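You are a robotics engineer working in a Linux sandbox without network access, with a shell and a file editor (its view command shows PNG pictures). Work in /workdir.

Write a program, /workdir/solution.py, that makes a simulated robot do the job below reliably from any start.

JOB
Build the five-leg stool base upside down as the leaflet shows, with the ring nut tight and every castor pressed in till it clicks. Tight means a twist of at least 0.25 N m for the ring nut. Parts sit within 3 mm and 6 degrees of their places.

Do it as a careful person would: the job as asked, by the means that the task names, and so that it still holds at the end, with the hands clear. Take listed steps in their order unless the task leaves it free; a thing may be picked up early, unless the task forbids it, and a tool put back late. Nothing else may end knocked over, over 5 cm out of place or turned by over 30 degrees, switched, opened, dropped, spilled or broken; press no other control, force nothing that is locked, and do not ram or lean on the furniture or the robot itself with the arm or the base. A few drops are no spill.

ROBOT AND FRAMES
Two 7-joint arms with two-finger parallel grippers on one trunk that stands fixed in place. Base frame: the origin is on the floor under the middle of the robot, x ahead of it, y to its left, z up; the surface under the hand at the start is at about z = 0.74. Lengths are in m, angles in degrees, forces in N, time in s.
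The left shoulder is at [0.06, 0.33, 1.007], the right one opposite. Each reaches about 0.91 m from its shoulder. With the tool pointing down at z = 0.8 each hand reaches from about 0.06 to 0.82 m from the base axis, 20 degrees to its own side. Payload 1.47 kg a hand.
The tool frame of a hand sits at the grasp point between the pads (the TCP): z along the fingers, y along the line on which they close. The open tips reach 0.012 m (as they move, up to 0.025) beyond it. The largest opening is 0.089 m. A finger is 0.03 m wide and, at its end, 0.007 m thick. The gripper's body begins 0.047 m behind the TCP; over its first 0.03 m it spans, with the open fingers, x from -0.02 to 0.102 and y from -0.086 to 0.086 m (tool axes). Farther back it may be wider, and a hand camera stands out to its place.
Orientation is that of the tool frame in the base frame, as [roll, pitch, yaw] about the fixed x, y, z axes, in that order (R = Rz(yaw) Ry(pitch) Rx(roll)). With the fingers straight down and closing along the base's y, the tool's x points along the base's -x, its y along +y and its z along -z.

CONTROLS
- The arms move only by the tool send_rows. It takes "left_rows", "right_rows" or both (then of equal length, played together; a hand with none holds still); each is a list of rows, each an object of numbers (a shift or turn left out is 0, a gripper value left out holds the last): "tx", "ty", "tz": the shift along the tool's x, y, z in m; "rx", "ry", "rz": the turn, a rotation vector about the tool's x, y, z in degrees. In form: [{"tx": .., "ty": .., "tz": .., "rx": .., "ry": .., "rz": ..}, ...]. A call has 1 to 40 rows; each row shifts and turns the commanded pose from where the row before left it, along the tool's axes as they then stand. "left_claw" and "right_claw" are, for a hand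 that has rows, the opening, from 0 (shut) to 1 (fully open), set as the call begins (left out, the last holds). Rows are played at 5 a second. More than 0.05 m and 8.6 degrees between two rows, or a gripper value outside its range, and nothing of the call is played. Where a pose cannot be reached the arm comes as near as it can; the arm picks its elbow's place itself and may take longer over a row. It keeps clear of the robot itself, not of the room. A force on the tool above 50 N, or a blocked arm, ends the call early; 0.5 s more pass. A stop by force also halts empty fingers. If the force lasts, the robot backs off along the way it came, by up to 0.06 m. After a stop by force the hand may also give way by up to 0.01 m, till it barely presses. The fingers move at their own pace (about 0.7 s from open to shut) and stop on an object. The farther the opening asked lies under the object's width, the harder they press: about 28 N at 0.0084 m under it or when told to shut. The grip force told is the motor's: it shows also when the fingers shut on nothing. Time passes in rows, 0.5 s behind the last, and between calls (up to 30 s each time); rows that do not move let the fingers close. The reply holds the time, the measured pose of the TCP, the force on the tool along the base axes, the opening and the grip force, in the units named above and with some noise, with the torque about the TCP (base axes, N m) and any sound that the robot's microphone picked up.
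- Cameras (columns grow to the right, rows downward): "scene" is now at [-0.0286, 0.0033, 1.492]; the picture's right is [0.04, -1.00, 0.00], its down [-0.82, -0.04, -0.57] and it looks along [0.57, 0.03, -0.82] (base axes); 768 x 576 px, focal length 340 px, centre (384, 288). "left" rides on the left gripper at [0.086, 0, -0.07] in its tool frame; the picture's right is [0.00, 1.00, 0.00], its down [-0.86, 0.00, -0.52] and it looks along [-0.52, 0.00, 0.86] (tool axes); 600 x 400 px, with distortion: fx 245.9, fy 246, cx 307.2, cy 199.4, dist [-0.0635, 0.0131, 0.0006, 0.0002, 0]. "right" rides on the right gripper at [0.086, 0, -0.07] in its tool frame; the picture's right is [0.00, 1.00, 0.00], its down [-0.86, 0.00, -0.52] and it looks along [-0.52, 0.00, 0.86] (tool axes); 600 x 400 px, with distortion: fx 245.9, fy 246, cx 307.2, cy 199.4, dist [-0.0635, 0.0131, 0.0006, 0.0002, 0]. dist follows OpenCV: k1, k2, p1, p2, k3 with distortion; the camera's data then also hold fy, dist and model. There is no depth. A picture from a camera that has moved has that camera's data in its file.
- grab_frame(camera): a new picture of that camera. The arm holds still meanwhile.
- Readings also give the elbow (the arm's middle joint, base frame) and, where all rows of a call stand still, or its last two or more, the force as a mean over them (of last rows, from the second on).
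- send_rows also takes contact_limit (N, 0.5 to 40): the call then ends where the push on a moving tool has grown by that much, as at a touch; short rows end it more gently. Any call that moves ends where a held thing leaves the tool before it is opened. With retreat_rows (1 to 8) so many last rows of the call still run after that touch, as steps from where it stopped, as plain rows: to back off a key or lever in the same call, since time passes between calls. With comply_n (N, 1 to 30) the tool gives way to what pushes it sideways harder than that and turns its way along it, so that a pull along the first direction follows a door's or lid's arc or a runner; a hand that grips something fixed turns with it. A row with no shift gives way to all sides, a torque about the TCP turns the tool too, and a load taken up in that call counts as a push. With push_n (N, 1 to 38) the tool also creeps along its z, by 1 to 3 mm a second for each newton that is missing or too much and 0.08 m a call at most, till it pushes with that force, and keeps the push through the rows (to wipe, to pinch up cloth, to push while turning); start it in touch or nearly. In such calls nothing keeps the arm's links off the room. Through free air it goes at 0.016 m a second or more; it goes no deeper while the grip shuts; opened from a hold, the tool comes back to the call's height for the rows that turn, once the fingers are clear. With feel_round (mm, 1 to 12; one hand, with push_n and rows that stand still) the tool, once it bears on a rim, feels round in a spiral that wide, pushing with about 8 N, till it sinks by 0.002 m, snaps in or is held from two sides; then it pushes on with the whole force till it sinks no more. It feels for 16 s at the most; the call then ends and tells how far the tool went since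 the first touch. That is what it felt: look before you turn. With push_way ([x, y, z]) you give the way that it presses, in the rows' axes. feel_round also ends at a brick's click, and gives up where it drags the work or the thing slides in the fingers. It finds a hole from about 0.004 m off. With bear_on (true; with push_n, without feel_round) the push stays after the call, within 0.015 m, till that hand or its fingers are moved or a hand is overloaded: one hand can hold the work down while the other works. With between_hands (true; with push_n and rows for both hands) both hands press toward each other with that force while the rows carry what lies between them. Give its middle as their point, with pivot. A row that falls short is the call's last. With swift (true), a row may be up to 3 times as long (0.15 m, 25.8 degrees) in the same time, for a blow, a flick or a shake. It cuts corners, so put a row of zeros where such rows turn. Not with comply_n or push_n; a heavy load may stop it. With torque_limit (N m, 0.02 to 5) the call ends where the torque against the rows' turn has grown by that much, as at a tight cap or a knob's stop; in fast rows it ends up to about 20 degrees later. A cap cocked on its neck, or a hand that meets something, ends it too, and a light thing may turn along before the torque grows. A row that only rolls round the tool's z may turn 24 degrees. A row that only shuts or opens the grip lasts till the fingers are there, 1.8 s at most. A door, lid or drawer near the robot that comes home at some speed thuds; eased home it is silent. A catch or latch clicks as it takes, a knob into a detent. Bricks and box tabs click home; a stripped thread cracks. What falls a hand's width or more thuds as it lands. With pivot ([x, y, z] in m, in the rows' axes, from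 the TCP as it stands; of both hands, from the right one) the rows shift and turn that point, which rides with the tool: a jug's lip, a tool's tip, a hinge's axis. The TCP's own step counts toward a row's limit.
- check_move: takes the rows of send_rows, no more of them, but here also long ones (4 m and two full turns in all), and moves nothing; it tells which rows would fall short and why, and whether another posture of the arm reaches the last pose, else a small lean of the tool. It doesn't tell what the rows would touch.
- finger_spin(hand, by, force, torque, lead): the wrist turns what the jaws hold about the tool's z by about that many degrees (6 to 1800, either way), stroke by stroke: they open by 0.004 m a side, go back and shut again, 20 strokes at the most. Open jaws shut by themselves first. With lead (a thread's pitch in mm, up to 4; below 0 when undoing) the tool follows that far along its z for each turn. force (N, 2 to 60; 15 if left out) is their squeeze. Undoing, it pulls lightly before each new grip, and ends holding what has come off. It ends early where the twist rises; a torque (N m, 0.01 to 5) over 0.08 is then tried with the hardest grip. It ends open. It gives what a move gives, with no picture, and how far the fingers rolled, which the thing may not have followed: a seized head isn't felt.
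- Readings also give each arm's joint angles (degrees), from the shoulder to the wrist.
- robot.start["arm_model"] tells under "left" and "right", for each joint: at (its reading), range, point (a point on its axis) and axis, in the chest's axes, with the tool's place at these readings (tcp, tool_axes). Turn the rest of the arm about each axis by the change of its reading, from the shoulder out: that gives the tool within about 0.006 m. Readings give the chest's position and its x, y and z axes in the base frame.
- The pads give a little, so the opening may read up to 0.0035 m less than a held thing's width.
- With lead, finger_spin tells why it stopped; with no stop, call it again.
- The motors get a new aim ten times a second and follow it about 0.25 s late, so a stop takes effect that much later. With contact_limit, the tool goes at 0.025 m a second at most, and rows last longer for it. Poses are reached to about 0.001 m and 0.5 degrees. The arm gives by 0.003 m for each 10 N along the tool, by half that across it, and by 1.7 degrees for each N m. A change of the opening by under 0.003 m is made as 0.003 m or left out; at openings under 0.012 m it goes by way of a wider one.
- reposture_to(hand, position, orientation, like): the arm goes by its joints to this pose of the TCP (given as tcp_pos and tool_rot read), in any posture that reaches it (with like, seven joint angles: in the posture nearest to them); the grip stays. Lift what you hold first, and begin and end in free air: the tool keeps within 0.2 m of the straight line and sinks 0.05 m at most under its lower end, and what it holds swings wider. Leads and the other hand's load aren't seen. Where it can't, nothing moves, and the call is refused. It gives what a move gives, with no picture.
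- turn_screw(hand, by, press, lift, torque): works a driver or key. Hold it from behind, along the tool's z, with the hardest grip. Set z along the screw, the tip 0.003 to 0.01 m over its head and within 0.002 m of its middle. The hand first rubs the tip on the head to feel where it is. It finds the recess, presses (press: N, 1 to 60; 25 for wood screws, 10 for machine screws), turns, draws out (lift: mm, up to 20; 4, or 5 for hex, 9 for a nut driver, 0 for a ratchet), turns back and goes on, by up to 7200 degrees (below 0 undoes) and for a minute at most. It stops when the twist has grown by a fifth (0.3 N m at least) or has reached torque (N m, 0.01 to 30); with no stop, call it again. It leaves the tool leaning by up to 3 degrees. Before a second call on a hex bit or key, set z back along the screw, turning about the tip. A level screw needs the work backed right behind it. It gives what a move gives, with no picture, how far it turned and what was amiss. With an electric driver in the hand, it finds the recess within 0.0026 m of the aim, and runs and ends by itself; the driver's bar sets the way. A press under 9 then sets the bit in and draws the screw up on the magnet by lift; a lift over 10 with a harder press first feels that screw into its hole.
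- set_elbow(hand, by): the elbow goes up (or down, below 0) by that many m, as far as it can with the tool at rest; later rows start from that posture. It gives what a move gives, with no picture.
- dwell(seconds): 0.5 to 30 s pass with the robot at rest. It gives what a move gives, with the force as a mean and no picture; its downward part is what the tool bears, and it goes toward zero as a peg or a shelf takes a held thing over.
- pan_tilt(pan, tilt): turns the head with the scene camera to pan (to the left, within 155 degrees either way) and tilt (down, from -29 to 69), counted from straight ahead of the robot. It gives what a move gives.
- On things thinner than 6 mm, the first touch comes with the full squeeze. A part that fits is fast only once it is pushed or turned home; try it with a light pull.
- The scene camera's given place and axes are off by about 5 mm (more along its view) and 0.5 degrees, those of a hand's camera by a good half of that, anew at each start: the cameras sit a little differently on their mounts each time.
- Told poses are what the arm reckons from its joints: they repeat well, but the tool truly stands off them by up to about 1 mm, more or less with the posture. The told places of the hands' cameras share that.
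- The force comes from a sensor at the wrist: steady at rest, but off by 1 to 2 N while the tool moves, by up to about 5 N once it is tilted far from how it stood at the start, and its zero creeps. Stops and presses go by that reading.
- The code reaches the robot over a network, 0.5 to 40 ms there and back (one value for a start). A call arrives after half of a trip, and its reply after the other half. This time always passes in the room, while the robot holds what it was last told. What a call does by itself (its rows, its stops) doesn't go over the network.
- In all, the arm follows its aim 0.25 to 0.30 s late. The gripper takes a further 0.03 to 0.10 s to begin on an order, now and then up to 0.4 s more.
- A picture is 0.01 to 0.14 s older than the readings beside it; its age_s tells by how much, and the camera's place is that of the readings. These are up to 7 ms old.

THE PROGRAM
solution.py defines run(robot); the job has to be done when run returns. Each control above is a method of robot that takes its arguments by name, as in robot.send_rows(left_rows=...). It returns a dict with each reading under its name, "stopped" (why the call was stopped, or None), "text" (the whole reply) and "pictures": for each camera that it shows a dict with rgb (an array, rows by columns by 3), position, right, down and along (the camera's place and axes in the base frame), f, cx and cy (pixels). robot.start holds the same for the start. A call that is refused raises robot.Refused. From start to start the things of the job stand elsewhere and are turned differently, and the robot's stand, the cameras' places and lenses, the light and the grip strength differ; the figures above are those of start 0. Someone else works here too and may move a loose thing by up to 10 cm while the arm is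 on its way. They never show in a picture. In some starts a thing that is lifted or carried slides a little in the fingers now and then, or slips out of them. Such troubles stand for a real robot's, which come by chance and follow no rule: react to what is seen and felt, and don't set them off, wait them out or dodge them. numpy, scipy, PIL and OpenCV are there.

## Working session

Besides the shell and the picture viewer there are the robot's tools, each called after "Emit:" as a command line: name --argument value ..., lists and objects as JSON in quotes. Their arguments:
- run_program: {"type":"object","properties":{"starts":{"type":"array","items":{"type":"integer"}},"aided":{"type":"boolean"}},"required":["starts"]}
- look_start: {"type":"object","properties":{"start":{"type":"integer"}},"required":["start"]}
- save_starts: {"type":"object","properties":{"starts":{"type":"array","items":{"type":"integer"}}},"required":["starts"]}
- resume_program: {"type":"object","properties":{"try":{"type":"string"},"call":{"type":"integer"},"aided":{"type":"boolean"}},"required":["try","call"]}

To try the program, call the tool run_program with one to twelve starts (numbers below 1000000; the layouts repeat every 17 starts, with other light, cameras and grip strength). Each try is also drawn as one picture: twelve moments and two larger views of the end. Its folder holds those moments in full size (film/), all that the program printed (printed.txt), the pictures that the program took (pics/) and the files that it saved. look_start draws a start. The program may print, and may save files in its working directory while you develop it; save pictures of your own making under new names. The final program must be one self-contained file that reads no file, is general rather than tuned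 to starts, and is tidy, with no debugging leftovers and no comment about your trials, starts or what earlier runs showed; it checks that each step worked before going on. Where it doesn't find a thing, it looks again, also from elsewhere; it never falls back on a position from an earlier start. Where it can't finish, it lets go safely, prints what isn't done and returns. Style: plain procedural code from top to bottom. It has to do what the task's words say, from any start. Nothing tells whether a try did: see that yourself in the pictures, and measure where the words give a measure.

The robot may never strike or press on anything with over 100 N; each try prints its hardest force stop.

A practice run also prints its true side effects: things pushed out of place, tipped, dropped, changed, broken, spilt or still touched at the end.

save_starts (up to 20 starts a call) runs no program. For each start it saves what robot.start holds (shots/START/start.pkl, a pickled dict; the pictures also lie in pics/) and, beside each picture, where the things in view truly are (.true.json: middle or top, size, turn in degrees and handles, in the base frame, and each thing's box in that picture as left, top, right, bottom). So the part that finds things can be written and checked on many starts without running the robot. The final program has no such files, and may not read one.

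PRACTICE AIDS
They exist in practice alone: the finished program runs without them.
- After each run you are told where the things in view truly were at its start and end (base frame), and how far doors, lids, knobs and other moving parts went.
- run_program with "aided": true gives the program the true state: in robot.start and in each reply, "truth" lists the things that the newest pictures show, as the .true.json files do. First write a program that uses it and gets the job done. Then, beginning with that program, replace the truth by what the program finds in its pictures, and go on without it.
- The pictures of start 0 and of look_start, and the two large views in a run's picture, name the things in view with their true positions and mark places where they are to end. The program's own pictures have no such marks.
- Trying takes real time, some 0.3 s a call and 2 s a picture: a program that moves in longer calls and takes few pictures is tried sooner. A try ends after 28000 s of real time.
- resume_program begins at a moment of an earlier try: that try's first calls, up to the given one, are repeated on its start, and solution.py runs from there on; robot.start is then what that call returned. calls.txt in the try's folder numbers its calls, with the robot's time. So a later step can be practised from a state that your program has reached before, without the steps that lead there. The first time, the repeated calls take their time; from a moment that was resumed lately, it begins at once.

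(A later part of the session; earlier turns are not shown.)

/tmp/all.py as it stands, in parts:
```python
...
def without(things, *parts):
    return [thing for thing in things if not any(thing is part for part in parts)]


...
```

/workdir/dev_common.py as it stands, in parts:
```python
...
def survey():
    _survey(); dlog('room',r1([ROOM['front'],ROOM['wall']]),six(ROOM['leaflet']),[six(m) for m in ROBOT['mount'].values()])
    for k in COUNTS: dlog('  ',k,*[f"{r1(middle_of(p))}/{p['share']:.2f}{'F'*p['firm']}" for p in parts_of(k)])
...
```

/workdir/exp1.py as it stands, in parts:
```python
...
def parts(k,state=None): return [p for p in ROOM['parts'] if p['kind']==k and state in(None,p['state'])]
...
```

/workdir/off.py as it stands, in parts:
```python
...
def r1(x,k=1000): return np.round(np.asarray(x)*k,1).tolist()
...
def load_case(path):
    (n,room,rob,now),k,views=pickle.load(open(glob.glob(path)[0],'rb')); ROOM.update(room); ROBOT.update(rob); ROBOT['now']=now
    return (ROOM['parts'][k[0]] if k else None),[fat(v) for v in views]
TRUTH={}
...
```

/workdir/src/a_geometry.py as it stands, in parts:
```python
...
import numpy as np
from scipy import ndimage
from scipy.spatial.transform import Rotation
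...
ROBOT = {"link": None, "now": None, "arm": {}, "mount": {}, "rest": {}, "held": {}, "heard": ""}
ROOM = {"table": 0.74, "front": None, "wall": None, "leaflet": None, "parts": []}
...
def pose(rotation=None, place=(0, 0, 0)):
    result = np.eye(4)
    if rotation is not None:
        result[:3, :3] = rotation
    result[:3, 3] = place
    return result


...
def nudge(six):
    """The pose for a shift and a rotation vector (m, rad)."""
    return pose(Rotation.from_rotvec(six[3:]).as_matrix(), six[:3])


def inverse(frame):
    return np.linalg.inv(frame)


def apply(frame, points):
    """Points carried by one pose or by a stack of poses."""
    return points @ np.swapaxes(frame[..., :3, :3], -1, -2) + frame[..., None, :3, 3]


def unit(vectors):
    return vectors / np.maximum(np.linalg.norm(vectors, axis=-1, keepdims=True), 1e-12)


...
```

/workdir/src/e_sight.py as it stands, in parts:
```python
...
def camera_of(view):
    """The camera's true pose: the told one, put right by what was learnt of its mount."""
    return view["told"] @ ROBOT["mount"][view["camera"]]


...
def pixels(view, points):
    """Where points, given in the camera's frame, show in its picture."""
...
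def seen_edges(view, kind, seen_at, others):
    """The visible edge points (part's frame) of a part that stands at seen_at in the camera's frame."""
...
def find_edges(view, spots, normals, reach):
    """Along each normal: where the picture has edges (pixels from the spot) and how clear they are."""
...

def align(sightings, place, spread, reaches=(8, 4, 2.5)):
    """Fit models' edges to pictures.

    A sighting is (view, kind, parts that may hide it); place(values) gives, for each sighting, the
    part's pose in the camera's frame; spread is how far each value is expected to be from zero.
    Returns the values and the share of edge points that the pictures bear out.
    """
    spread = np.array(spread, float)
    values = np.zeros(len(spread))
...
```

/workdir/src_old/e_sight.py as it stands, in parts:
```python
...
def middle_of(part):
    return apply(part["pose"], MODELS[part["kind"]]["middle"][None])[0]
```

View /workdir/v/a.png

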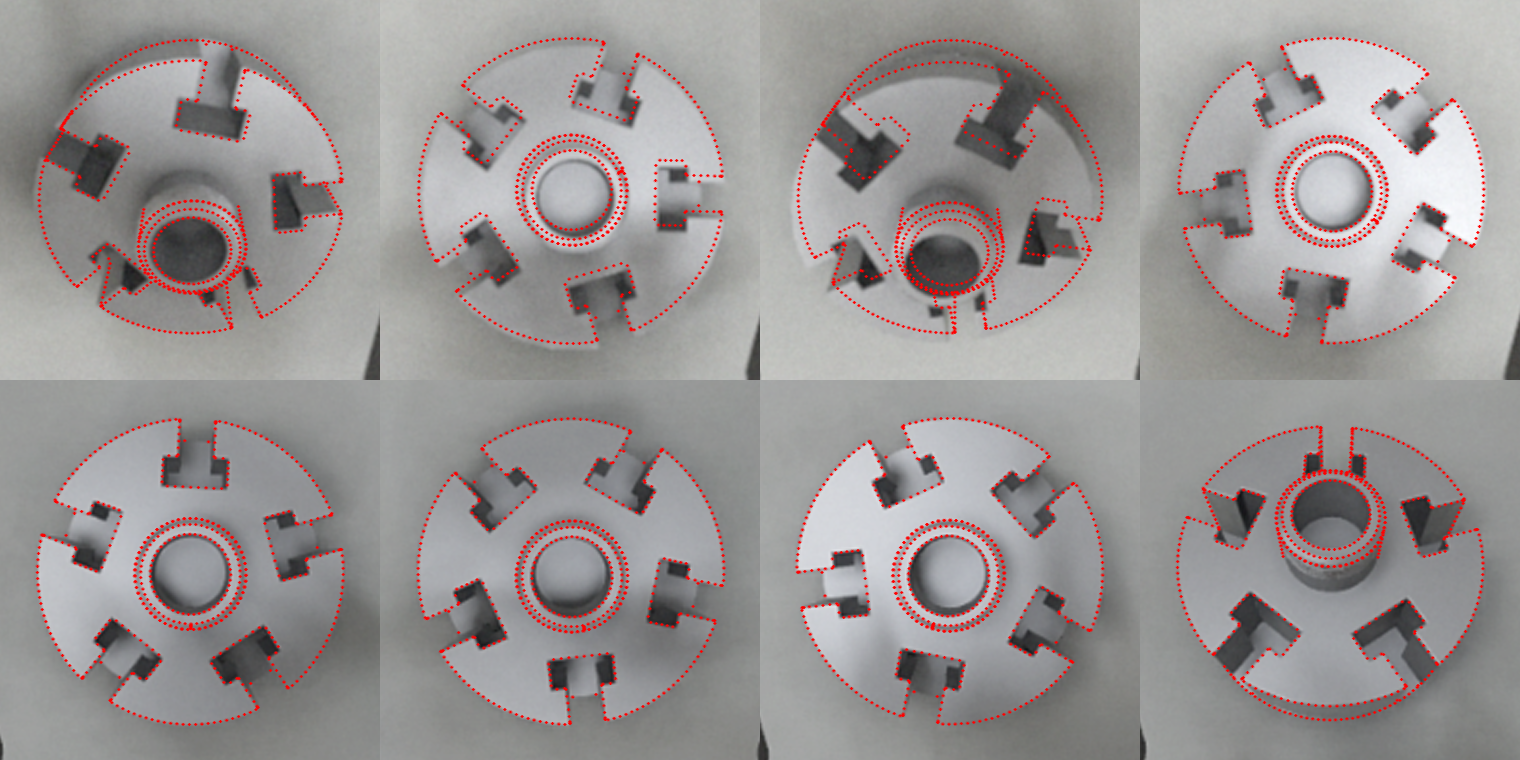

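```bash
cd /workdir; python3 - <<'EOF'
import re
p='src/e_sight.py'; s=open(p).read()
a=s.index('def align(')
s=s[:a]+'''def align(sightings, place, spread, reaches, values=None):
    """Fit models' edges to pictures.

    A sighting is (view, kind, parts that may hide it); place(values) gives, for each sighting, the
    part's pose in the camera's frame; spread is how far each value is expected to be from zero.
    Returns the values and, for each sighting, how many edge points are borne out and how many should show.
    """
    values = np.zeros(len(spread)) if values is None else values
    for reach in reaches:
        poses = place(values)
        trials = np.array([place(values + 1e-5 * change) for change in np.eye(len(values))])
        rates, places, clear, owners = [], [], [], []
        for k, (view, kind, others) in enumerate(sightings):
            points, tangents = seen_edges(view, kind, poses[k], others)
            if len(points) == 0:
                continue
            spots = pixels(view, apply(poses[k], points))
            normals = unit(pixels(view, apply(poses[k], points + 1e-4 * tangents)) - spots)[:, ::-1] * [1, -1]
            rates.append(((pixels(view, apply(trials[:, k], points)) - spots) * normals).sum(2).T / 1e-5)
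            found = find_edges(view, spots, normals, reach)
            places.append(found[0])
            clear.append(found[1])
            owners += [k] * len(points)
        if not rates:
            return values, np.zeros(len(sightings)), np.zeros(len(sightings))
        rates, places, clear = np.vstack(rates) * spread, np.vstack(places), np.vstack(clear)
        change = np.zeros(len(values))
        for blur in np.geomspace(reach / 2, max(0.6, reach / 8), 10):
            pull = clear * np.exp(-0.5 * ((places - (rates @ change)[:, None]) / blur) ** 2)
            total = pull.sum(1)
            weight = total / (total + 0.2)
            goal = (pull * places).sum(1) / (total + 1e-9)
            weighted = rates.T * weight / 2.0
            change = np.linalg.solve(weighted @ rates + np.eye(len(values)), weighted @ goal - values / spread)
        values = values + change * spread
    return values, np.bincount(owners, weight, len(sightings)), np.bincount(owners, None, len(sightings))


def in_si(spread):
    """Shifts in mm and turns in degrees, as metres and radians."""
    return np.array(spread) * ([0.001] * 3 + [np.pi / 180] * 3)


def refit(part, views, spread, reaches=(8, 4, 2.5), others=(), axes=None, riders=()):
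    """A part's pose fitted to pictures, with the share of its edge points that they bear out.

    The spread is in mm and degrees, along axes or else the base's. Riders are parts that move along,
    each with the play that it has in its own frame; they are fitted too.
    """
    group, middle = [part] + [rider for rider, _ in riders], pose(axes, middle_of(part))
    cameras = np.array([inverse(camera_of(view)) for view in views]).reshape(-1, 1, 4, 4)
    members = inverse(middle) @ np.array([member["pose"] for member in group])

    def poses_at(values):
        plays = nudge(np.vstack([np.zeros(6), values[6:].reshape(-1, 6)]))
        return middle @ nudge(values[:6]) @ members @ plays

    sightings = [(view, member["kind"], without([*group, *others], member)) for view in views for member in group]
    spreads = in_si([spread] + [play for _, play in riders]).ravel()
    values, *counts = align(sightings, lambda values: (cameras @ poses_at(values)).reshape(-1, 4, 4), spreads, reaches)
    borne, due = np.reshape(counts, (2, -1, len(group))).sum(1)
    fits = [{"kind": member["kind"], "pose": frame, "share": good / max(count, 25)}
            for member, frame, good, count in zip(group, poses_at(values), borne, due)]
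    return {**fits[0], "share": borne.sum() / max(due.sum(), 25), "due": due.sum(), "riders": fits[1:]}


def calibrate(views, parts, single_fits=()):
    """Learn how each camera sits on its mount, from pictures of level parts.

    Where the first part was fitted to each of the last views alone, these fits give the first guess.
    """
    cameras = list(ROBOT["mount"])
    which = [cameras.index(view["camera"]) for view in views]
    backs = np.array([inverse(view["told"]) for view in views])
    poses = np.array([part["pose"] for part in parts])
    spread = in_si([(3, 3, 3, 0.35, 0.35, 0.35)] * len(cameras)
                   + [(4, 4, 0.1 if part["kind"] == "hub" else 1, 0.02, 0.02, 2) for part in parts]).ravel()

    def place(values):
        moves = nudge(values.reshape(-1, 6))
        return ((inverse(moves[which]) @ backs)[:, None] @ (poses @ moves[len(cameras):])).reshape(-1, 4, 4)

    def misses(values):
        points, result = MODELS[parts[0]["kind"]]["skin"][:12], [values / spread]
        for view, seen_at, fit in zip(views[::-1], place(values)[::len(parts)][::-1], single_fits[::-1]):
            fitted = inverse(camera_of(view)) @ fit["pose"]
            result.append(np.ravel(pixels(view, apply(seen_at, points)) - pixels(view, apply(fitted, points))))
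        return np.concatenate(result)

    known = [[*mount[:3, 3], *Rotation.from_matrix(mount[:3, :3]).as_rotvec()] for mount in ROBOT["mount"].values()]
    values = np.append(known, np.zeros(6 * len(parts)))
    if single_fits:
        values = optimize.least_squares(misses, values, x_scale=spread, loss="soft_l1").x
    sightings = [(view, part["kind"], without(ROOM["parts"], part)) for view in views for part in parts]
    moves = nudge(align(sightings, place, spread, (6, 4, 2.5, 2.5), values)[0].reshape(-1, 6))
    ROBOT["mount"] = dict(zip(cameras, moves))
    for part, slide in zip(parts, moves[len(cameras):]):
        part["pose"] = part["pose"] @ slide
'''
open(p,'w').write(s)
p='src/a_geometry.py'; s=open(p).read()
s=s.replace('from scipy import ndimage','from scipy import ndimage, optimize')
s=s.replace('''    """The pose for a shift and a rotation vector (m, rad)."""
    return pose(Rotation.from_rotvec(six[3:]).as_matrix(), six[:3])''','''    """The pose for a shift and a rotation vector (m, rad), or a stack of poses for a stack of them."""
    six = np.asarray(six, float)
    result = np.tile(np.eye(4), (*six.shape[:-1], 1, 1))
    result[..., :3, :3], result[..., :3, 3] = Rotation.from_rotvec(six[..., 3:]).as_matrix(), six[..., :3]
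    return result''')
open(p,'w').write(s)
EOF
cat > t11.py <<'EOF'
exec(open('off.py').read())
for s in map(int,sys.argv[1:]):
    hub,views=load_case(f'runs/01[89]_start{s+17}/c*survey.pkl')
    F=[refit(hub,[v],(4,4,4,1,1,3),CLOSE_UP) for v in views[-8:]]
    calibrate(views,[hub],F); print(s,r1(hub['pose'][:2,3]-[t for t in TRUTH[s] if t[0]=='hub'][0][1][:2]),[six(m) for m in ROBOT['mount'].values()][:2],[round(float(refit(hub,[v],(.01,)*6,(2.5,))['share']-f['share']),2) for v,f in zip(views[-8:],F)])
EOF
OMP_NUM_THREADS=1 python3 t11.py 0 1 2 3 4 5 6 7 8 9 10 11 12 13 14 15 16
```

```text
0 [0.1, -0.0] [[-0.9, -2.6, -0.2, -0.0, -0.0, 0.1], [1.9, 0.3, -0.4, -0.0, 0.1, 0.2]] [-0.27, -0.17, -0.09, -0.1, -0.14, -0.05, -0.06, -0.14]
1 [-1.1, 0.1] [[-0.2, 1.1, -5.3, 0.3, -0.2, -0.1], [1.0, -6.4, -4.4, -1.1, 0.3, -0.4]] [-0.02, -0.04, -0.07, -0.08, -0.35, -0.36, -0.12, -0.18]
2 [0.0, 1.0] [[3.7, -0.1, 1.0, -0.2, -0.5, 0.1], [-1.6, -0.5, -3.6, 0.1, 0.4, -0.2]] [-0.17, -0.02, -0.07, -0.15, -0.07, -0.04, -0.06, -0.07]
3 [-0.3, 0.3] [[2.8, 2.9, 0.8, -0.2, -0.4, 0.2], [-1.8, -1.4, -0.2, -0.1, 0.1, 0.0]] [-0.01, -0.03, -0.01, -0.04, -0.08, -0.06, -0.33, -0.01]
4 [-0.1, -0.7] [[1.1, -2.6, -1.0, -0.0, -0.2, 0.3], [-1.0, 0.3, 4.3, -0.2, -0.1, -0.1]] [-0.05, -0.06, -0.07, -0.16, -0.09, -0.03, -0.04, -0.1]
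5 [-1.4, -1.6] [[2.1, -0.2, -5.9, 0.3, -0.1, 0.3], [-0.4, 1.9, 2.5, -0.4, 0.3, -0.3]] [-0.03, -0.04, -0.02, -0.02, -0.01, -0.46, -0.46, -0.01]
6 [0.4, 0.3] [[1.1, 1.4, -1.3, -0.3, -0.2, 0.0], [-2.7, -0.3, -3.1, 0.2, 0.3, 0.3]] [-0.02, -0.03, -0.0, -0.02, -0.02, -0.14, -0.06, -0.01]
7 [-0.3, -0.5] [[2.7, -0.5, -3.8, 0.1, -0.3, 0.2], [-1.8, 1.1, -7.1, -0.4, 0.1, 0.0]] [-0.06, -0.02, -0.01, -0.02, -0.01, -0.07, -0.07, -0.01]
8 [0.0, -0.5] [[0.6, 5.8, -3.5, 0.3, 0.2, -0.0], [-3.1, 1.3, 0.7, 0.0, 0.2, -0.1]] [-0.38, -0.42, -0.04, -0.22, -0.02, -0.01, -0.01, -0.02]
9 [1.1, 1.8] [[0.2, -2.0, 2.0, -1.0, -0.4, 0.1], [-0.9, -0.8, -2.2, -0.6, 0.0, -0.5]] [-0.39, -0.38, -0.07, -0.28, -0.04, -0.02, -0.01, -0.01]
10 [0.1, 0.6] [[-0.1, 0.1, -3.4, -0.1, -0.5, 0.1], [1.4, 1.2, -7.0, -0.3, 0.3, -0.1]] [-0.03, -0.06, -0.03, -0.07, -0.05, -0.01, -0.03, -0.01]
11 [-59.8, -2.9] [[2.3, 1.5, 0.3, -0.3, -0.4, 0.4], [-2.8, 3.0, 0.4, 0.0, 0.1, -0.1]] [-0.1, -0.09, -0.04, -0.07, -0.07, -0.05, -0.05, -0.11]
12 [0.6, -1.1] [[3.1, 0.3, 2.3, -0.3, -0.2, 0.4], [0.3, -1.4, -1.6, -0.4, 0.0, 0.1]] [-0.03, -0.02, -0.01, -0.01, -0.02, -0.06, -0.02, -0.0]
13 [0.2, -0.6] [[1.6, -0.9, 1.1, -0.2, -0.3, 0.1], [-5.4, -1.0, 6.1, -0.1, 0.0, -0.1]] [-0.05, -0.03, -0.05, -0.03, -0.05, -0.04, -0.01, -0.04]
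14 [0.0, -0.1] [[1.5, 0.1, 4.2, -0.2, -0.3, 0.4], [-1.8, 0.4, -2.6, -0.1, 0.3, 0.2]] [-0.03, -0.04, -0.01, -0.01, -0.01, -0.24, -0.22, -0.02]
15 [-0.6, -1.2] [[0.8, 0.2, -2.2, -0.2, 0.0, 0.0], [0.7, -1.1, 1.0, 0.1, 0.1, 0.3]] [-0.02, -0.01, -0.01, -0.01, -0.02, -0.01, -0.01, -0.01]
16 [-0.2, 0.2] [[-0.0, 0.0, -6.5, -0.3, -0.4, -0.1], [-4.7, -2.9, 2.6, -0.4, 0.1, -0.2]] [-0.01, -0.03, -0.03, -0.04, -0.02, -0.22, -0.19, -0.01]
```

```bash
cd /workdir; ls; wc -l src/*.py
```

```text
__pycache__
armov.py
cal.pkl
dev_common.py
diag.py
dims.json
dv.py
exp1.py
exp2.py
exp3.py
exp4.py
exp_common.py
kin0.py
lg.sh
mock.py
mont.py
off.py
ortho0.py
pics
runs
shapes_dev.py
shots
solution.py
src
src_old
start0
t1.py
t10.py
t11.py
t2.py
t3.py
t4.py
t5.py
t6.py
t7.py
t8.py
t9.py
t_ortho.py
t_room.py
t_shape.py
v
   83 src/a_geometry.py
  177 src/b_arm.py
  114 src/c_shapes.py
  110 src/d_models.py
  237 src/e_sight.py
  320 src/f_finding.py
  201 src/g_motion.py
  203 src/h_grasps.py
  213 src/i_handling.py
  377 src/j_job.py
 2035 total
```

```bash
cd /workdir; cat src/a_*.py src/b_*.py src/c_*.py src/d_*.py
```

```text
import heapq

import cv2
import numpy as np
from scipy import ndimage, optimize
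from scipy.spatial.transform import Rotation

HANDS = ("left", "right")
X, Y, Z = np.eye(3)

# What the program knows: the robot's last readings and what it has seen of the room.
ROBOT = {"link": None, "now": None, "arm": {}, "mount": {}, "rest": {}, "held": {}, "heard": ""}
ROOM = {"table": 0.74, "front": None, "wall": None, "leaflet": None, "parts": []}


class Failed(Exception):
    """A step did not work."""


def require(condition, trouble):
    if not condition:
        raise Failed(trouble)


# ---------------------------------------------------------------- poses

def pose(rotation=None, place=(0, 0, 0)):
    result = np.eye(4)
    if rotation is not None:
        result[:3, :3] = rotation
    result[:3, 3] = place
    return result


def shift(x=0.0, y=0.0, z=0.0):
    return pose(None, (x, y, z))


def turn(axis, degrees):
    return pose(Rotation.from_rotvec(np.radians(degrees) * np.asarray(axis, float)).as_matrix())


def nudge(six):
    """The pose for a shift and a rotation vector (m, rad), or a stack of poses for a stack of them."""
    six = np.asarray(six, float)
    result = np.tile(np.eye(4), (*six.shape[:-1], 1, 1))
    result[..., :3, :3], result[..., :3, 3] = Rotation.from_rotvec(six[..., 3:]).as_matrix(), six[..., :3]
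    return result


def inverse(frame):
    return np.linalg.inv(frame)


def apply(frame, points):
    """Points carried by one pose or by a stack of poses."""
    return points @ np.swapaxes(frame[..., :3, :3], -1, -2) + frame[..., None, :3, 3]


def unit(vectors):
    return vectors / np.maximum(np.linalg.norm(vectors, axis=-1, keepdims=True), 1e-12)


def length(vectors):
    return np.linalg.norm(vectors, axis=-1)


def angle_between(a, b):
    return np.degrees(np.arccos(np.clip(np.sum(unit(a) * unit(b), -1), -1, 1)))


def turn_between(a, b):
    """Degrees between the orientations of two poses."""
    return np.degrees(Rotation.from_matrix(a[:3, :3].T @ b[:3, :3]).magnitude())


def heading_of(vector):
    return np.degrees(np.arctan2(vector[1], vector[0]))


def downward(place, heading, pitch=0.0, roll=0.0):
    """A tool pose: fingers down, camera toward heading, then pitched and rolled."""
    return shift(*place) @ turn(Z, heading) @ turn(X, 180) @ turn(Y, pitch) @ turn(X, roll)
# ---------------------------------------------------------------- the arms

FULL_OPENING = 0.0889


def command(name, **arguments):
    """Call the robot and keep its readings and what it heard."""
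    reply = getattr(ROBOT["link"], name)(**arguments)
    ROBOT["heard"] += "".join(line for line in reply["text"].splitlines() if line.startswith("heard"))
    if "left_tcp_pos" in reply:
        ROBOT["now"] = reply
    return reply


def reading(hand, name):
    return np.array(ROBOT["now"][hand + "_" + name], float)


def tool(hand):
    rotation = Rotation.from_euler("xyz", reading(hand, "tool_rot"), degrees=True)
    return pose(rotation.as_matrix(), reading(hand, "tcp_pos"))


def joints(hand):
    return np.radians(reading(hand, "joint angles"))


def opening(hand):
    return float(reading(hand, "gripper_width"))


def other(hand):
    return HANDS[hand == "left"]


def shoulder(hand):
    return ROBOT["arm"][hand]["point"][0]


def learn_arms(start):
    chest = pose(np.array(start["chest axes"]).T, start["chest position"])
    for hand in HANDS:
        model = start["arm_model"][hand]
        axes = Rotation.from_matrix(np.array(model["tool_axes"]).T).as_matrix()
        ROBOT["arm"][hand] = {
            "at": np.radians(model["at"]),
            "range": np.radians(model["range"]),
            "point": apply(chest, np.array(model["point"])),
            "axis": unit(np.array(model["axis"]) @ chest[:3, :3].T),
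            "tool": chest @ pose(axes, model["tcp"]),
            "side": 1 if hand == "right" else -1,
        }


def forward(hand, postures):
    """Tool poses, joint points and joint axes for a stack of postures."""
    arm = ROBOT["arm"][hand]
    chain = np.tile(np.eye(4), (len(postures), 1, 1))
    points, axes = [], []
    for j, (point, axis) in enumerate(zip(arm["point"], arm["axis"])):
        points.append(chain[:, :3, :3] @ point + chain[:, :3, 3])
        axes.append(chain[:, :3, :3] @ axis)
        angle = (postures[:, j] - arm["at"][j])[:, None, None]
        cross = np.cross(np.eye(3), axis)
        step = np.tile(np.eye(4), (len(postures), 1, 1))
        step[:, :3, :3] += np.sin(angle) * cross + (1 - np.cos(angle)) * (cross @ cross)
        step[:, :3, 3] = point - step[:, :3, :3] @ point
        chain = chain @ step
    return chain @ arm["tool"], np.stack(points, 1), np.stack(axes, 1)


def settle_joints(hand, targets, postures):
    """Bring postures to the target tool poses with the third joint kept as it is; tells which got there."""
    postures, live = postures.copy(), np.arange(len(postures))
    for _ in range(16):
        tools, points, axes = forward(hand, postures[live])
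        miss = Rotation.from_matrix(targets[live, :3, :3] @ tools[:, :3, :3].transpose(0, 2, 1))
        error = np.hstack([targets[live, :3, 3] - tools[:, :3, 3], 0.3 * miss.as_rotvec()])
        rates = np.concatenate([np.cross(axes, tools[:, None, :3, 3] - points), 0.3 * axes], 2)
        rates[:, 2] = 0
        normal = rates.transpose(0, 2, 1) @ rates + 1e-4 * np.eye(6)
        step = (rates @ np.linalg.solve(normal, error[..., None]))[..., 0]
        postures[live] += step / np.maximum(1, np.abs(step).max(1, keepdims=True) / 0.5)
        postures[:, 3] = np.clip(postures[:, 3], 0.4, np.pi)
        live = live[length(error) > 1e-3]
        if len(live) == 0:
            break
    postures[:, ::2] = (postures[:, ::2] + np.pi) % (2 * np.pi) - np.pi
    return postures, ~np.isin(np.arange(len(postures)), live)


def arm_balls(hand, postures):
    """Balls that cover the arm from the shoulder to the hand: centres and radii."""
    tools, points, axes = forward(hand, postures)
    axes = axes * ROBOT["arm"][hand]["side"]
    root, elbow, wrist = points[:, 0], points[:, 3], points[:, 4]
    tcp, out, along = tools[:, :3, 3], tools[:, :3, 0], tools[:, :3, 2]
    balls = [
        (root + 0.075 * axes[:, 1], 0.06),
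        (root + 0.06 * axes[:, 1] + 0.1 * axes[:, 2], 0.06),
        (root + 0.19 * axes[:, 2], 0.055),
        (elbow, 0.06),
        (elbow - 0.075 * axes[:, 3], 0.055),
        (wrist - 0.25 * axes[:, 4] - 0.05 * axes[:, 3], 0.055),
        (wrist - 0.17 * axes[:, 4], 0.05),
        (wrist - 0.08 * axes[:, 4] - 0.015 * axes[:, 5], 0.055),
        (wrist - 0.02 * axes[:, 5], 0.055),
        (wrist + 0.02 * axes[:, 5], 0.05),
        (tcp - 0.255 * along, 0.05),
        (tcp - 0.19 * along, 0.048),
        (tcp - 0.125 * along, 0.052),
        (tcp - 0.07 * along + 0.08 * out, 0.03),
    ]
    return np.stack([ball[0] for ball in balls], 1), np.array([ball[1] for ball in balls])


def room_gap(points):
    """Distance of points from the table, the walls and the leaflet."""
    x, y, z = np.moveaxis(points, -1, 0)
    behind, aside, _ = np.moveaxis(apply(inverse(ROOM["leaflet"]), points), -1, 0)
    leaflet = np.maximum.reduce([-behind, np.abs(aside) - 0.215, z - ROOM["table"] - 0.28])
    return np.minimum.reduce([z - ROOM["table"], y - ROOM["wall"], ROOM["front"] + 0.72 - x, leaflet])


def arm_gap(hand, postures, beside=None):
    """Least distance of the arm from the room and, given its posture, from the other arm."""
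    centres, radii = arm_balls(hand, postures)
    gap = (room_gap(centres) - radii).min(1)
    if beside is not None:
        others, sizes = arm_balls(other(hand), beside[None])
        between = length(centres[:, :, None] - others) - radii[:, None] - sizes
        gap = np.minimum(gap, between.min((1, 2)) - 0.01)
    return gap


def strain(hand, postures, beside=None):
    """How awkward postures are: near a joint's end, stretched, folded or close to the room."""
    low, high = ROBOT["arm"][hand]["range"].T
    spare = np.degrees(np.minimum(postures - low, high - postures)).min(1)
    angles = np.degrees(postures)
    gap = arm_gap(hand, postures, beside)
    cost = (np.maximum(0, 35 - spare) / 20) ** 2
    cost += (np.maximum(0, 55 - angles[:, 3]) / 20) ** 2
    cost += (np.maximum(0, 25 - np.abs(angles[:, 5])) / 25) ** 2
    cost += (np.maximum(0, 0.06 - gap) / 0.03) ** 2
    cost += (angles[:, 2] / 70) ** 2 + (angles[:, 4] / 150) ** 2
    return np.where((spare > 9) & (gap > 0.015) & (angles[:, 3] > 33), cost, np.inf)


def postures_for(hand, targets, beside=None, near=None, then=None):
    """The easiest posture for each target tool pose, and its strain (inf: out of reach).

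    With then, each posture must also lead on smoothly to that tool pose.
    """
    side = ROBOT["arm"][hand]["side"]
    wrists = targets[:, :3, 3] - 0.247 * targets[:, :3, 2] - shoulder(hand)
    best, least = np.zeros((len(targets), 7)), np.full(len(targets), np.inf)
    for seeds in ([(0, 0)], [(0, 85), (0, -85), (35, 0), (-35, 0), (70, 0), (-70, 0)]):
        which = np.repeat(np.flatnonzero((least > 0.6) & (length(wrists) < 0.76)), len(seeds))
        if len(which) == 0:
            break
        postures = np.resize(np.radians([[0, 10, swing, 90, roll, 70, 0] for swing, roll in seeds]), (len(which), 7))
        postures[:, 0] = side * np.arctan2(wrists[which, 1], wrists[which, 0]) - 0.7 * postures[:, 2]
        rest = forward(hand, postures)[0][:, :3, :3].transpose(0, 2, 1) @ targets[which, :3, :3]
        postures[:, 6] = side * np.arctan2(rest[:, 1, 0] - rest[:, 0, 1], rest[:, 0, 0] + rest[:, 1, 1])
        postures, reached = settle_joints(hand, targets[which], postures)
        cost = np.where(reached, strain(hand, postures, beside), np.inf)
        if then is not None:
            onward, reached = settle_joints(hand, then[which], postures)
            reached &= np.abs(onward - postures).max(1) < 0.8
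            cost = np.where(reached, np.maximum(cost, strain(hand, onward, beside)), np.inf)
        if near is not None:
            cost += np.abs(postures - near).max(1) / 5
        for k in np.argsort(cost)[::-1]:
            if cost[k] < least[which[k]]:
                best[which[k]], least[which[k]] = postures[k], cost[k]
    return best, least
# ---------------------------------------------------------------- solid models (sizes in mm)

def drum(paint, radius, low, high, bore=0.0, top=None, arc=(0, 360), at=np.eye(4)):
    """A round piece about z, tapering to the radius top; a piece without paint is a cut."""
    top = radius if top is None else top

    def holds(p):
        rho = np.hypot(p[..., 0], p[..., 1])
        outer = radius + (top - radius) * (p[..., 2] - low) / (high - low)
        inside = (p[..., 2] > low) & (p[..., 2] < high) & (rho < outer) & (rho >= bore)
        if arc[1] - arc[0] < 360:
            inside &= (np.degrees(np.arctan2(p[..., 1], p[..., 0])) - arc[0]) % 360 < arc[1] - arc[0]
        return inside

    def rim(r, z, degrees):
        angle = np.radians(degrees)
        return np.stack([r * np.cos(angle), r * np.sin(angle), z + 0 * angle], -1)

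    curves = []
    for r, z in ((radius, low), (top, high), (bore, low), (bore, high)):
        if r > 0:
            count = int((arc[1] - arc[0]) / 360 * (16 + 2.2 * r)) + 1
            degrees = arc[0] + (arc[1] - arc[0]) * (np.arange(count) + 0.5) / count
            curves.append((rim(r, z, degrees), rim(1, 0, degrees + 90)))
    if arc[1] - arc[0] < 360:
        curves += [line(rim(r, low, end), rim(r, high, end)) for r in (radius, bore) for end in arc]
    return {"paint": paint, "at": at, "holds": holds, "curves": curves, "side": (radius, top, low, high)}


def brick(paint, start, end, half, low, high, half_end=None, high_end=None, at=np.eye(4)):
    """A block along x that may narrow and slope toward its end."""
    half_end = half if half_end is None else half_end
    high_end = high if high_end is None else high_end

    def holds(p):
        share = (p[..., 0] - start) / (end - start)
        return ((share > 0) & (share < 1) & (np.abs(p[..., 1]) < half + (half_end - half) * share)
                & (p[..., 2] > low) & (p[..., 2] < high + (high_end - high) * share))

    faces = [np.array([[x, -y, low], [x, y, low], [x, y, z], [x, -y, z]], float)
             for x, y, z in ((start, half, high), (end, half_end, high_end))]
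    curves = [line(faces[0][k], faces[1][k]) for k in range(4)]
    curves += [line(face[k], face[k - 1]) for face in faces for k in range(4)]
    return {"paint": paint, "at": at, "holds": holds, "curves": curves, "side": None}


def line(a, b):
    count = int(np.sqrt(length(b - a)) * 1.3 + 0.37) + 1
    share = (np.arange(count)[:, None] + 0.7) / (count + 0.4)
    return a + (b - a) * share, np.tile(unit(b - a), (count, 1))


def paint_at(pieces, points):
    """For each point the index of the piece that it lies in, or -1."""
    result = np.full(points.shape[:-1], -1, np.int8)
    for index, piece in enumerate(pieces):
        local = (points - piece["at"][:3, 3].astype(points.dtype)) @ piece["at"][:3, :3].astype(points.dtype)
        result[piece["holds"](local)] = index if piece["paint"] else -1
    return result


def build(pieces, cell=1):
    """A model in metres: its sharp edges, round sides, distance field and surface points."""
    points = np.vstack([apply(p["at"], curve[0]) for p in pieces for curve in p["curves"]])
    tangents = np.vstack([curve[1] @ p["at"][:3, :3].T for p in pieces for curve in p["curves"]])
    across = unit(np.cross(tangents, [0.21, 0.37, 0.9]))
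    angle = np.radians(np.arange(0, 360, 15))[:, None, None]
    around = np.cos(angle) * across + np.sin(angle) * np.cross(tangents, across)
    free = paint_at(pieces, points + 0.25 * around) < 0
    sharp = (free.mean(0) > 0.57) & (free.mean(0) < 0.92)
    outward = unit((around * free[..., None]).sum(0))

    corner = np.floor(points.min(0)) - 3.5 * cell
    cells = np.indices(np.ceil((points.max(0) - corner) / cell + 4).astype(int), np.float32)
    index = paint_at(pieces, np.moveaxis(cells, 0, -1) * cell + corner.astype(np.float32))
    solid = index >= 0
    field = np.where(solid, 0.5 - ndimage.distance_transform_edt(solid),
                     ndimage.distance_transform_edt(~solid) - 0.5).astype(np.float32)
    skin = np.random.default_rng(0).permutation(np.argwhere(field == -0.5))
    skin = skin[np.sort(np.unique(skin // 4, axis=0, return_index=True)[1])]
    smooth = ndimage.gaussian_filter(field, 1.2)
    normals = unit(np.stack([np.gradient(smooth, axis=k)[tuple(skin.T)] for k in range(3)], 1))
    return {
        "edges": points[sharp] / 1000, "tangents": tangents[sharp], "outward": outward[sharp],
        "sides": [(p["at"], *p["side"]) for p in pieces if p["side"] and p["paint"]],
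        "cell": cell / 1000, "corner": corner / 1000, "field": field * (cell / 1000),
        "middle": (np.argwhere(solid).mean(0) * cell + corner) / 1000,
        "skin": ((skin + 0.5 * normals) * cell + corner) / 1000, "normals": normals,
        "paints": np.array([piece["paint"] or "" for piece in pieces])[index[tuple(skin.T)]],
    }


def distance_to(model, points):
    """Signed distance of points (in the model's frame) from its surface."""
    cells = (points - model["corner"]) / model["cell"]
    inner = np.clip(cells, 0, np.array(model["field"].shape) - 1)
    near = model["field"][tuple(np.moveaxis(np.rint(inner).astype(int), -1, 0))]
    return near + length(cells - inner) * model["cell"]


def outline(model, eye):
    """All edges of a model and the horizons of its round sides as seen from eye."""
    points, tangents, outward = [model["edges"]], [model["tangents"]], [model["outward"]]
    for at, radius, top, low, high in model["sides"]:
        local = (eye * 1000 - at[:3, 3]) @ at[:3, :3]
        level = radius + (top - radius) * (local[2] - low) / (high - low)
        swing = np.arccos(np.clip(level / max(np.hypot(local[0], local[1]), 1e-6), -1, 1))
        for angle in np.arctan2(local[1], local[0]) + np.array([swing, -swing]):
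            ray = np.array([np.cos(angle), np.sin(angle), 0])
            along, direction = line(radius * ray + low * Z, top * ray + high * Z)
            points.append(apply(at, along) / 1000)
            tangents.append(direction @ at[:3, :3].T)
            outward.append(np.tile(at[:3, :3] @ ray, (len(along), 1)))
    return np.vstack(points), np.vstack(tangents), np.vstack(outward)
def hub_pieces():
    pieces = [drum("metal", 62, 0, 46), drum("metal", 19.4, 46, 73.8, 13.85),
              drum("metal", 19.4, 73.8, 75.7, 13.85, top=17.2)]
    for k in range(5):
        at = turn(Z, 72 * k)
        pieces += [brick(None, 34.15, 46.4, 13.15, 7.8, 46, at=at), brick(None, 45, 63, 7.27, 7.8, 46, at=at),
                   brick(None, 60, 61.57, 7.27, 7.8, 46, at=at)]
    return pieces


def leg_pieces():
    return [brick("black", 0, 10.6, 12.43, 9, 45.8), brick("black", 9.6, 29.8, 6.5, 7.8, 45.8),
            brick("black", 28.8, 194, 17.9, 0, 45.3, 12.95, 25.3),
            drum("black", 14.95, 0, 39.8, at=shift(202.4)), drum(None, 8.33, 8, 39.8, at=shift(202.4))]


def castor_pieces():
    axle = shift(19.2, 0, 59) @ turn(X, 90)
    pieces = [drum("steel", 3.5, 0, 2.6, top=5.48), drum("steel", 5.48, 2.6, 27.6),
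              drum("black", 10.6, 26.45, 52), drum(None, 26, -23.45, 23.45, at=axle),
              drum("black", 28.65, -23.45, 23.45, 26, arc=(170.2, 311.5), at=axle),
              drum("black", 20, -6, 6, at=axle)]
    for at in (axle, axle @ turn(X, 180)):
        pieces += [drum("tyre", 23.9, 4.85, 14, top=25, at=at), drum("tyre", 25, 14, 23.1, top=23.9, at=at),
                   drum("black", 18.9, 22.1, 23.9, at=at)]
    return pieces


def tray_pieces():
    pieces = [brick("wood", -210.4, 210.4, 130.3, 0, 12), brick("wood", -196.4, 168.8, 14.2, 11, 40, at=shift(0, -88)),
              drum("wood", 15.6, 11, 18.3, at=shift(-80, 69))]
    for k in range(5):
        pieces += [drum(None, 5.7, 12, 40, at=shift(84 * k - 182, -88)),
                   drum("wood", 4.2, 11, 22.6, at=shift(84 * k - 168, -17.6))]
    return pieces


MODELS = {
    "hub": build(hub_pieces()),
    "leg": build(leg_pieces()),
    "plate": build([drum("brass", 57.5, 0, 4.1, 19.85), drum("brass", 26, 3, 16, 19.85)]),
    "nut": build([drum("orange", 27.7, 0, 18, 19.6)]),
    "insert": build([drum("white", 7.9, 0, 26.4, 5.8), drum("white", 11.6, 25.4, 31.1, 5.8)]),
    "castor": build(castor_pieces()),
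    "tray": build(tray_pieces(), 2),
    "board": build([brick("wood", -210, 210, 125, 0, 12)], 2),
    "leaflet": build([brick("white", 0, 4, 210, 0, 320)], 2),
}

BOARDS = ("tray", "board")
WHEEL = shift(0.0192, 0, 0.059)


# ---------------------------------------------------------------- the things on the table

def parts_of(*kinds, state=None):
    return [part for part in ROOM["parts"] if part["kind"] in kinds and state in (None, part["state"])]


def without(things, *parts):
    return [thing for thing in things if not any(thing is part for part in parts)]


def things_but(*parts):
    """Everything on the table, without these parts and what the hands hold."""
    return without(ROOM["parts"], *parts, *ROBOT["held"].values())


def middle_of(part):
    return apply(part["pose"], MODELS[part["kind"]]["middle"][None])[0]


def gap_to(things, points, most=0.04):
    """Distance of points from these things, up to most."""
    gap = np.full(points.shape[:-1], most)
    low = points[..., 2] < ROOM["table"] + 0.14 + most
    spots, nearest = points[low], gap[low]
    for thing in things:
        model = MODELS[thing["kind"]]
        body = apply(thing["pose"], model["skin"][::5])
        near = ((spots > body.min(0) - most - 0.005) & (spots < body.max(0) + most + 0.005)).all(1)
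        nearest[near] = np.minimum(nearest[near], distance_to(model, apply(inverse(thing["pose"]), spots[near])))
    gap[low] = nearest
    return gap


def floor_under(points):
    """The height of the table or the board under each point."""
    flat = points * [1, 1, 0] + (ROOM["table"] + 0.006) * Z
    return ROOM["table"] + 0.012 * (gap_to(parts_of(*BOARDS), flat, 0.002) < 0)


def grounded(kind, frames):
    """Poses lowered or raised till the thing touches the table or a board."""
    skin = apply(frames, MODELS[kind]["skin"][:600])
    result = frames.copy()
    result[..., 2, 3] += np.max(floor_under(skin) - skin[..., 2], -1)
    return result


def riders_of(part):
    """The parts that are fitted to this one."""
    return [thing for thing in ROOM["parts"] if thing["state"] == "built" and thing["base"] is part]


def move(part, frame):
    """Note a part's new pose, and that of everything fitted to it."""
    for rider in riders_of(part):
        move(rider, frame @ inverse(part["pose"]) @ rider["pose"])
    part["pose"] = frame
```

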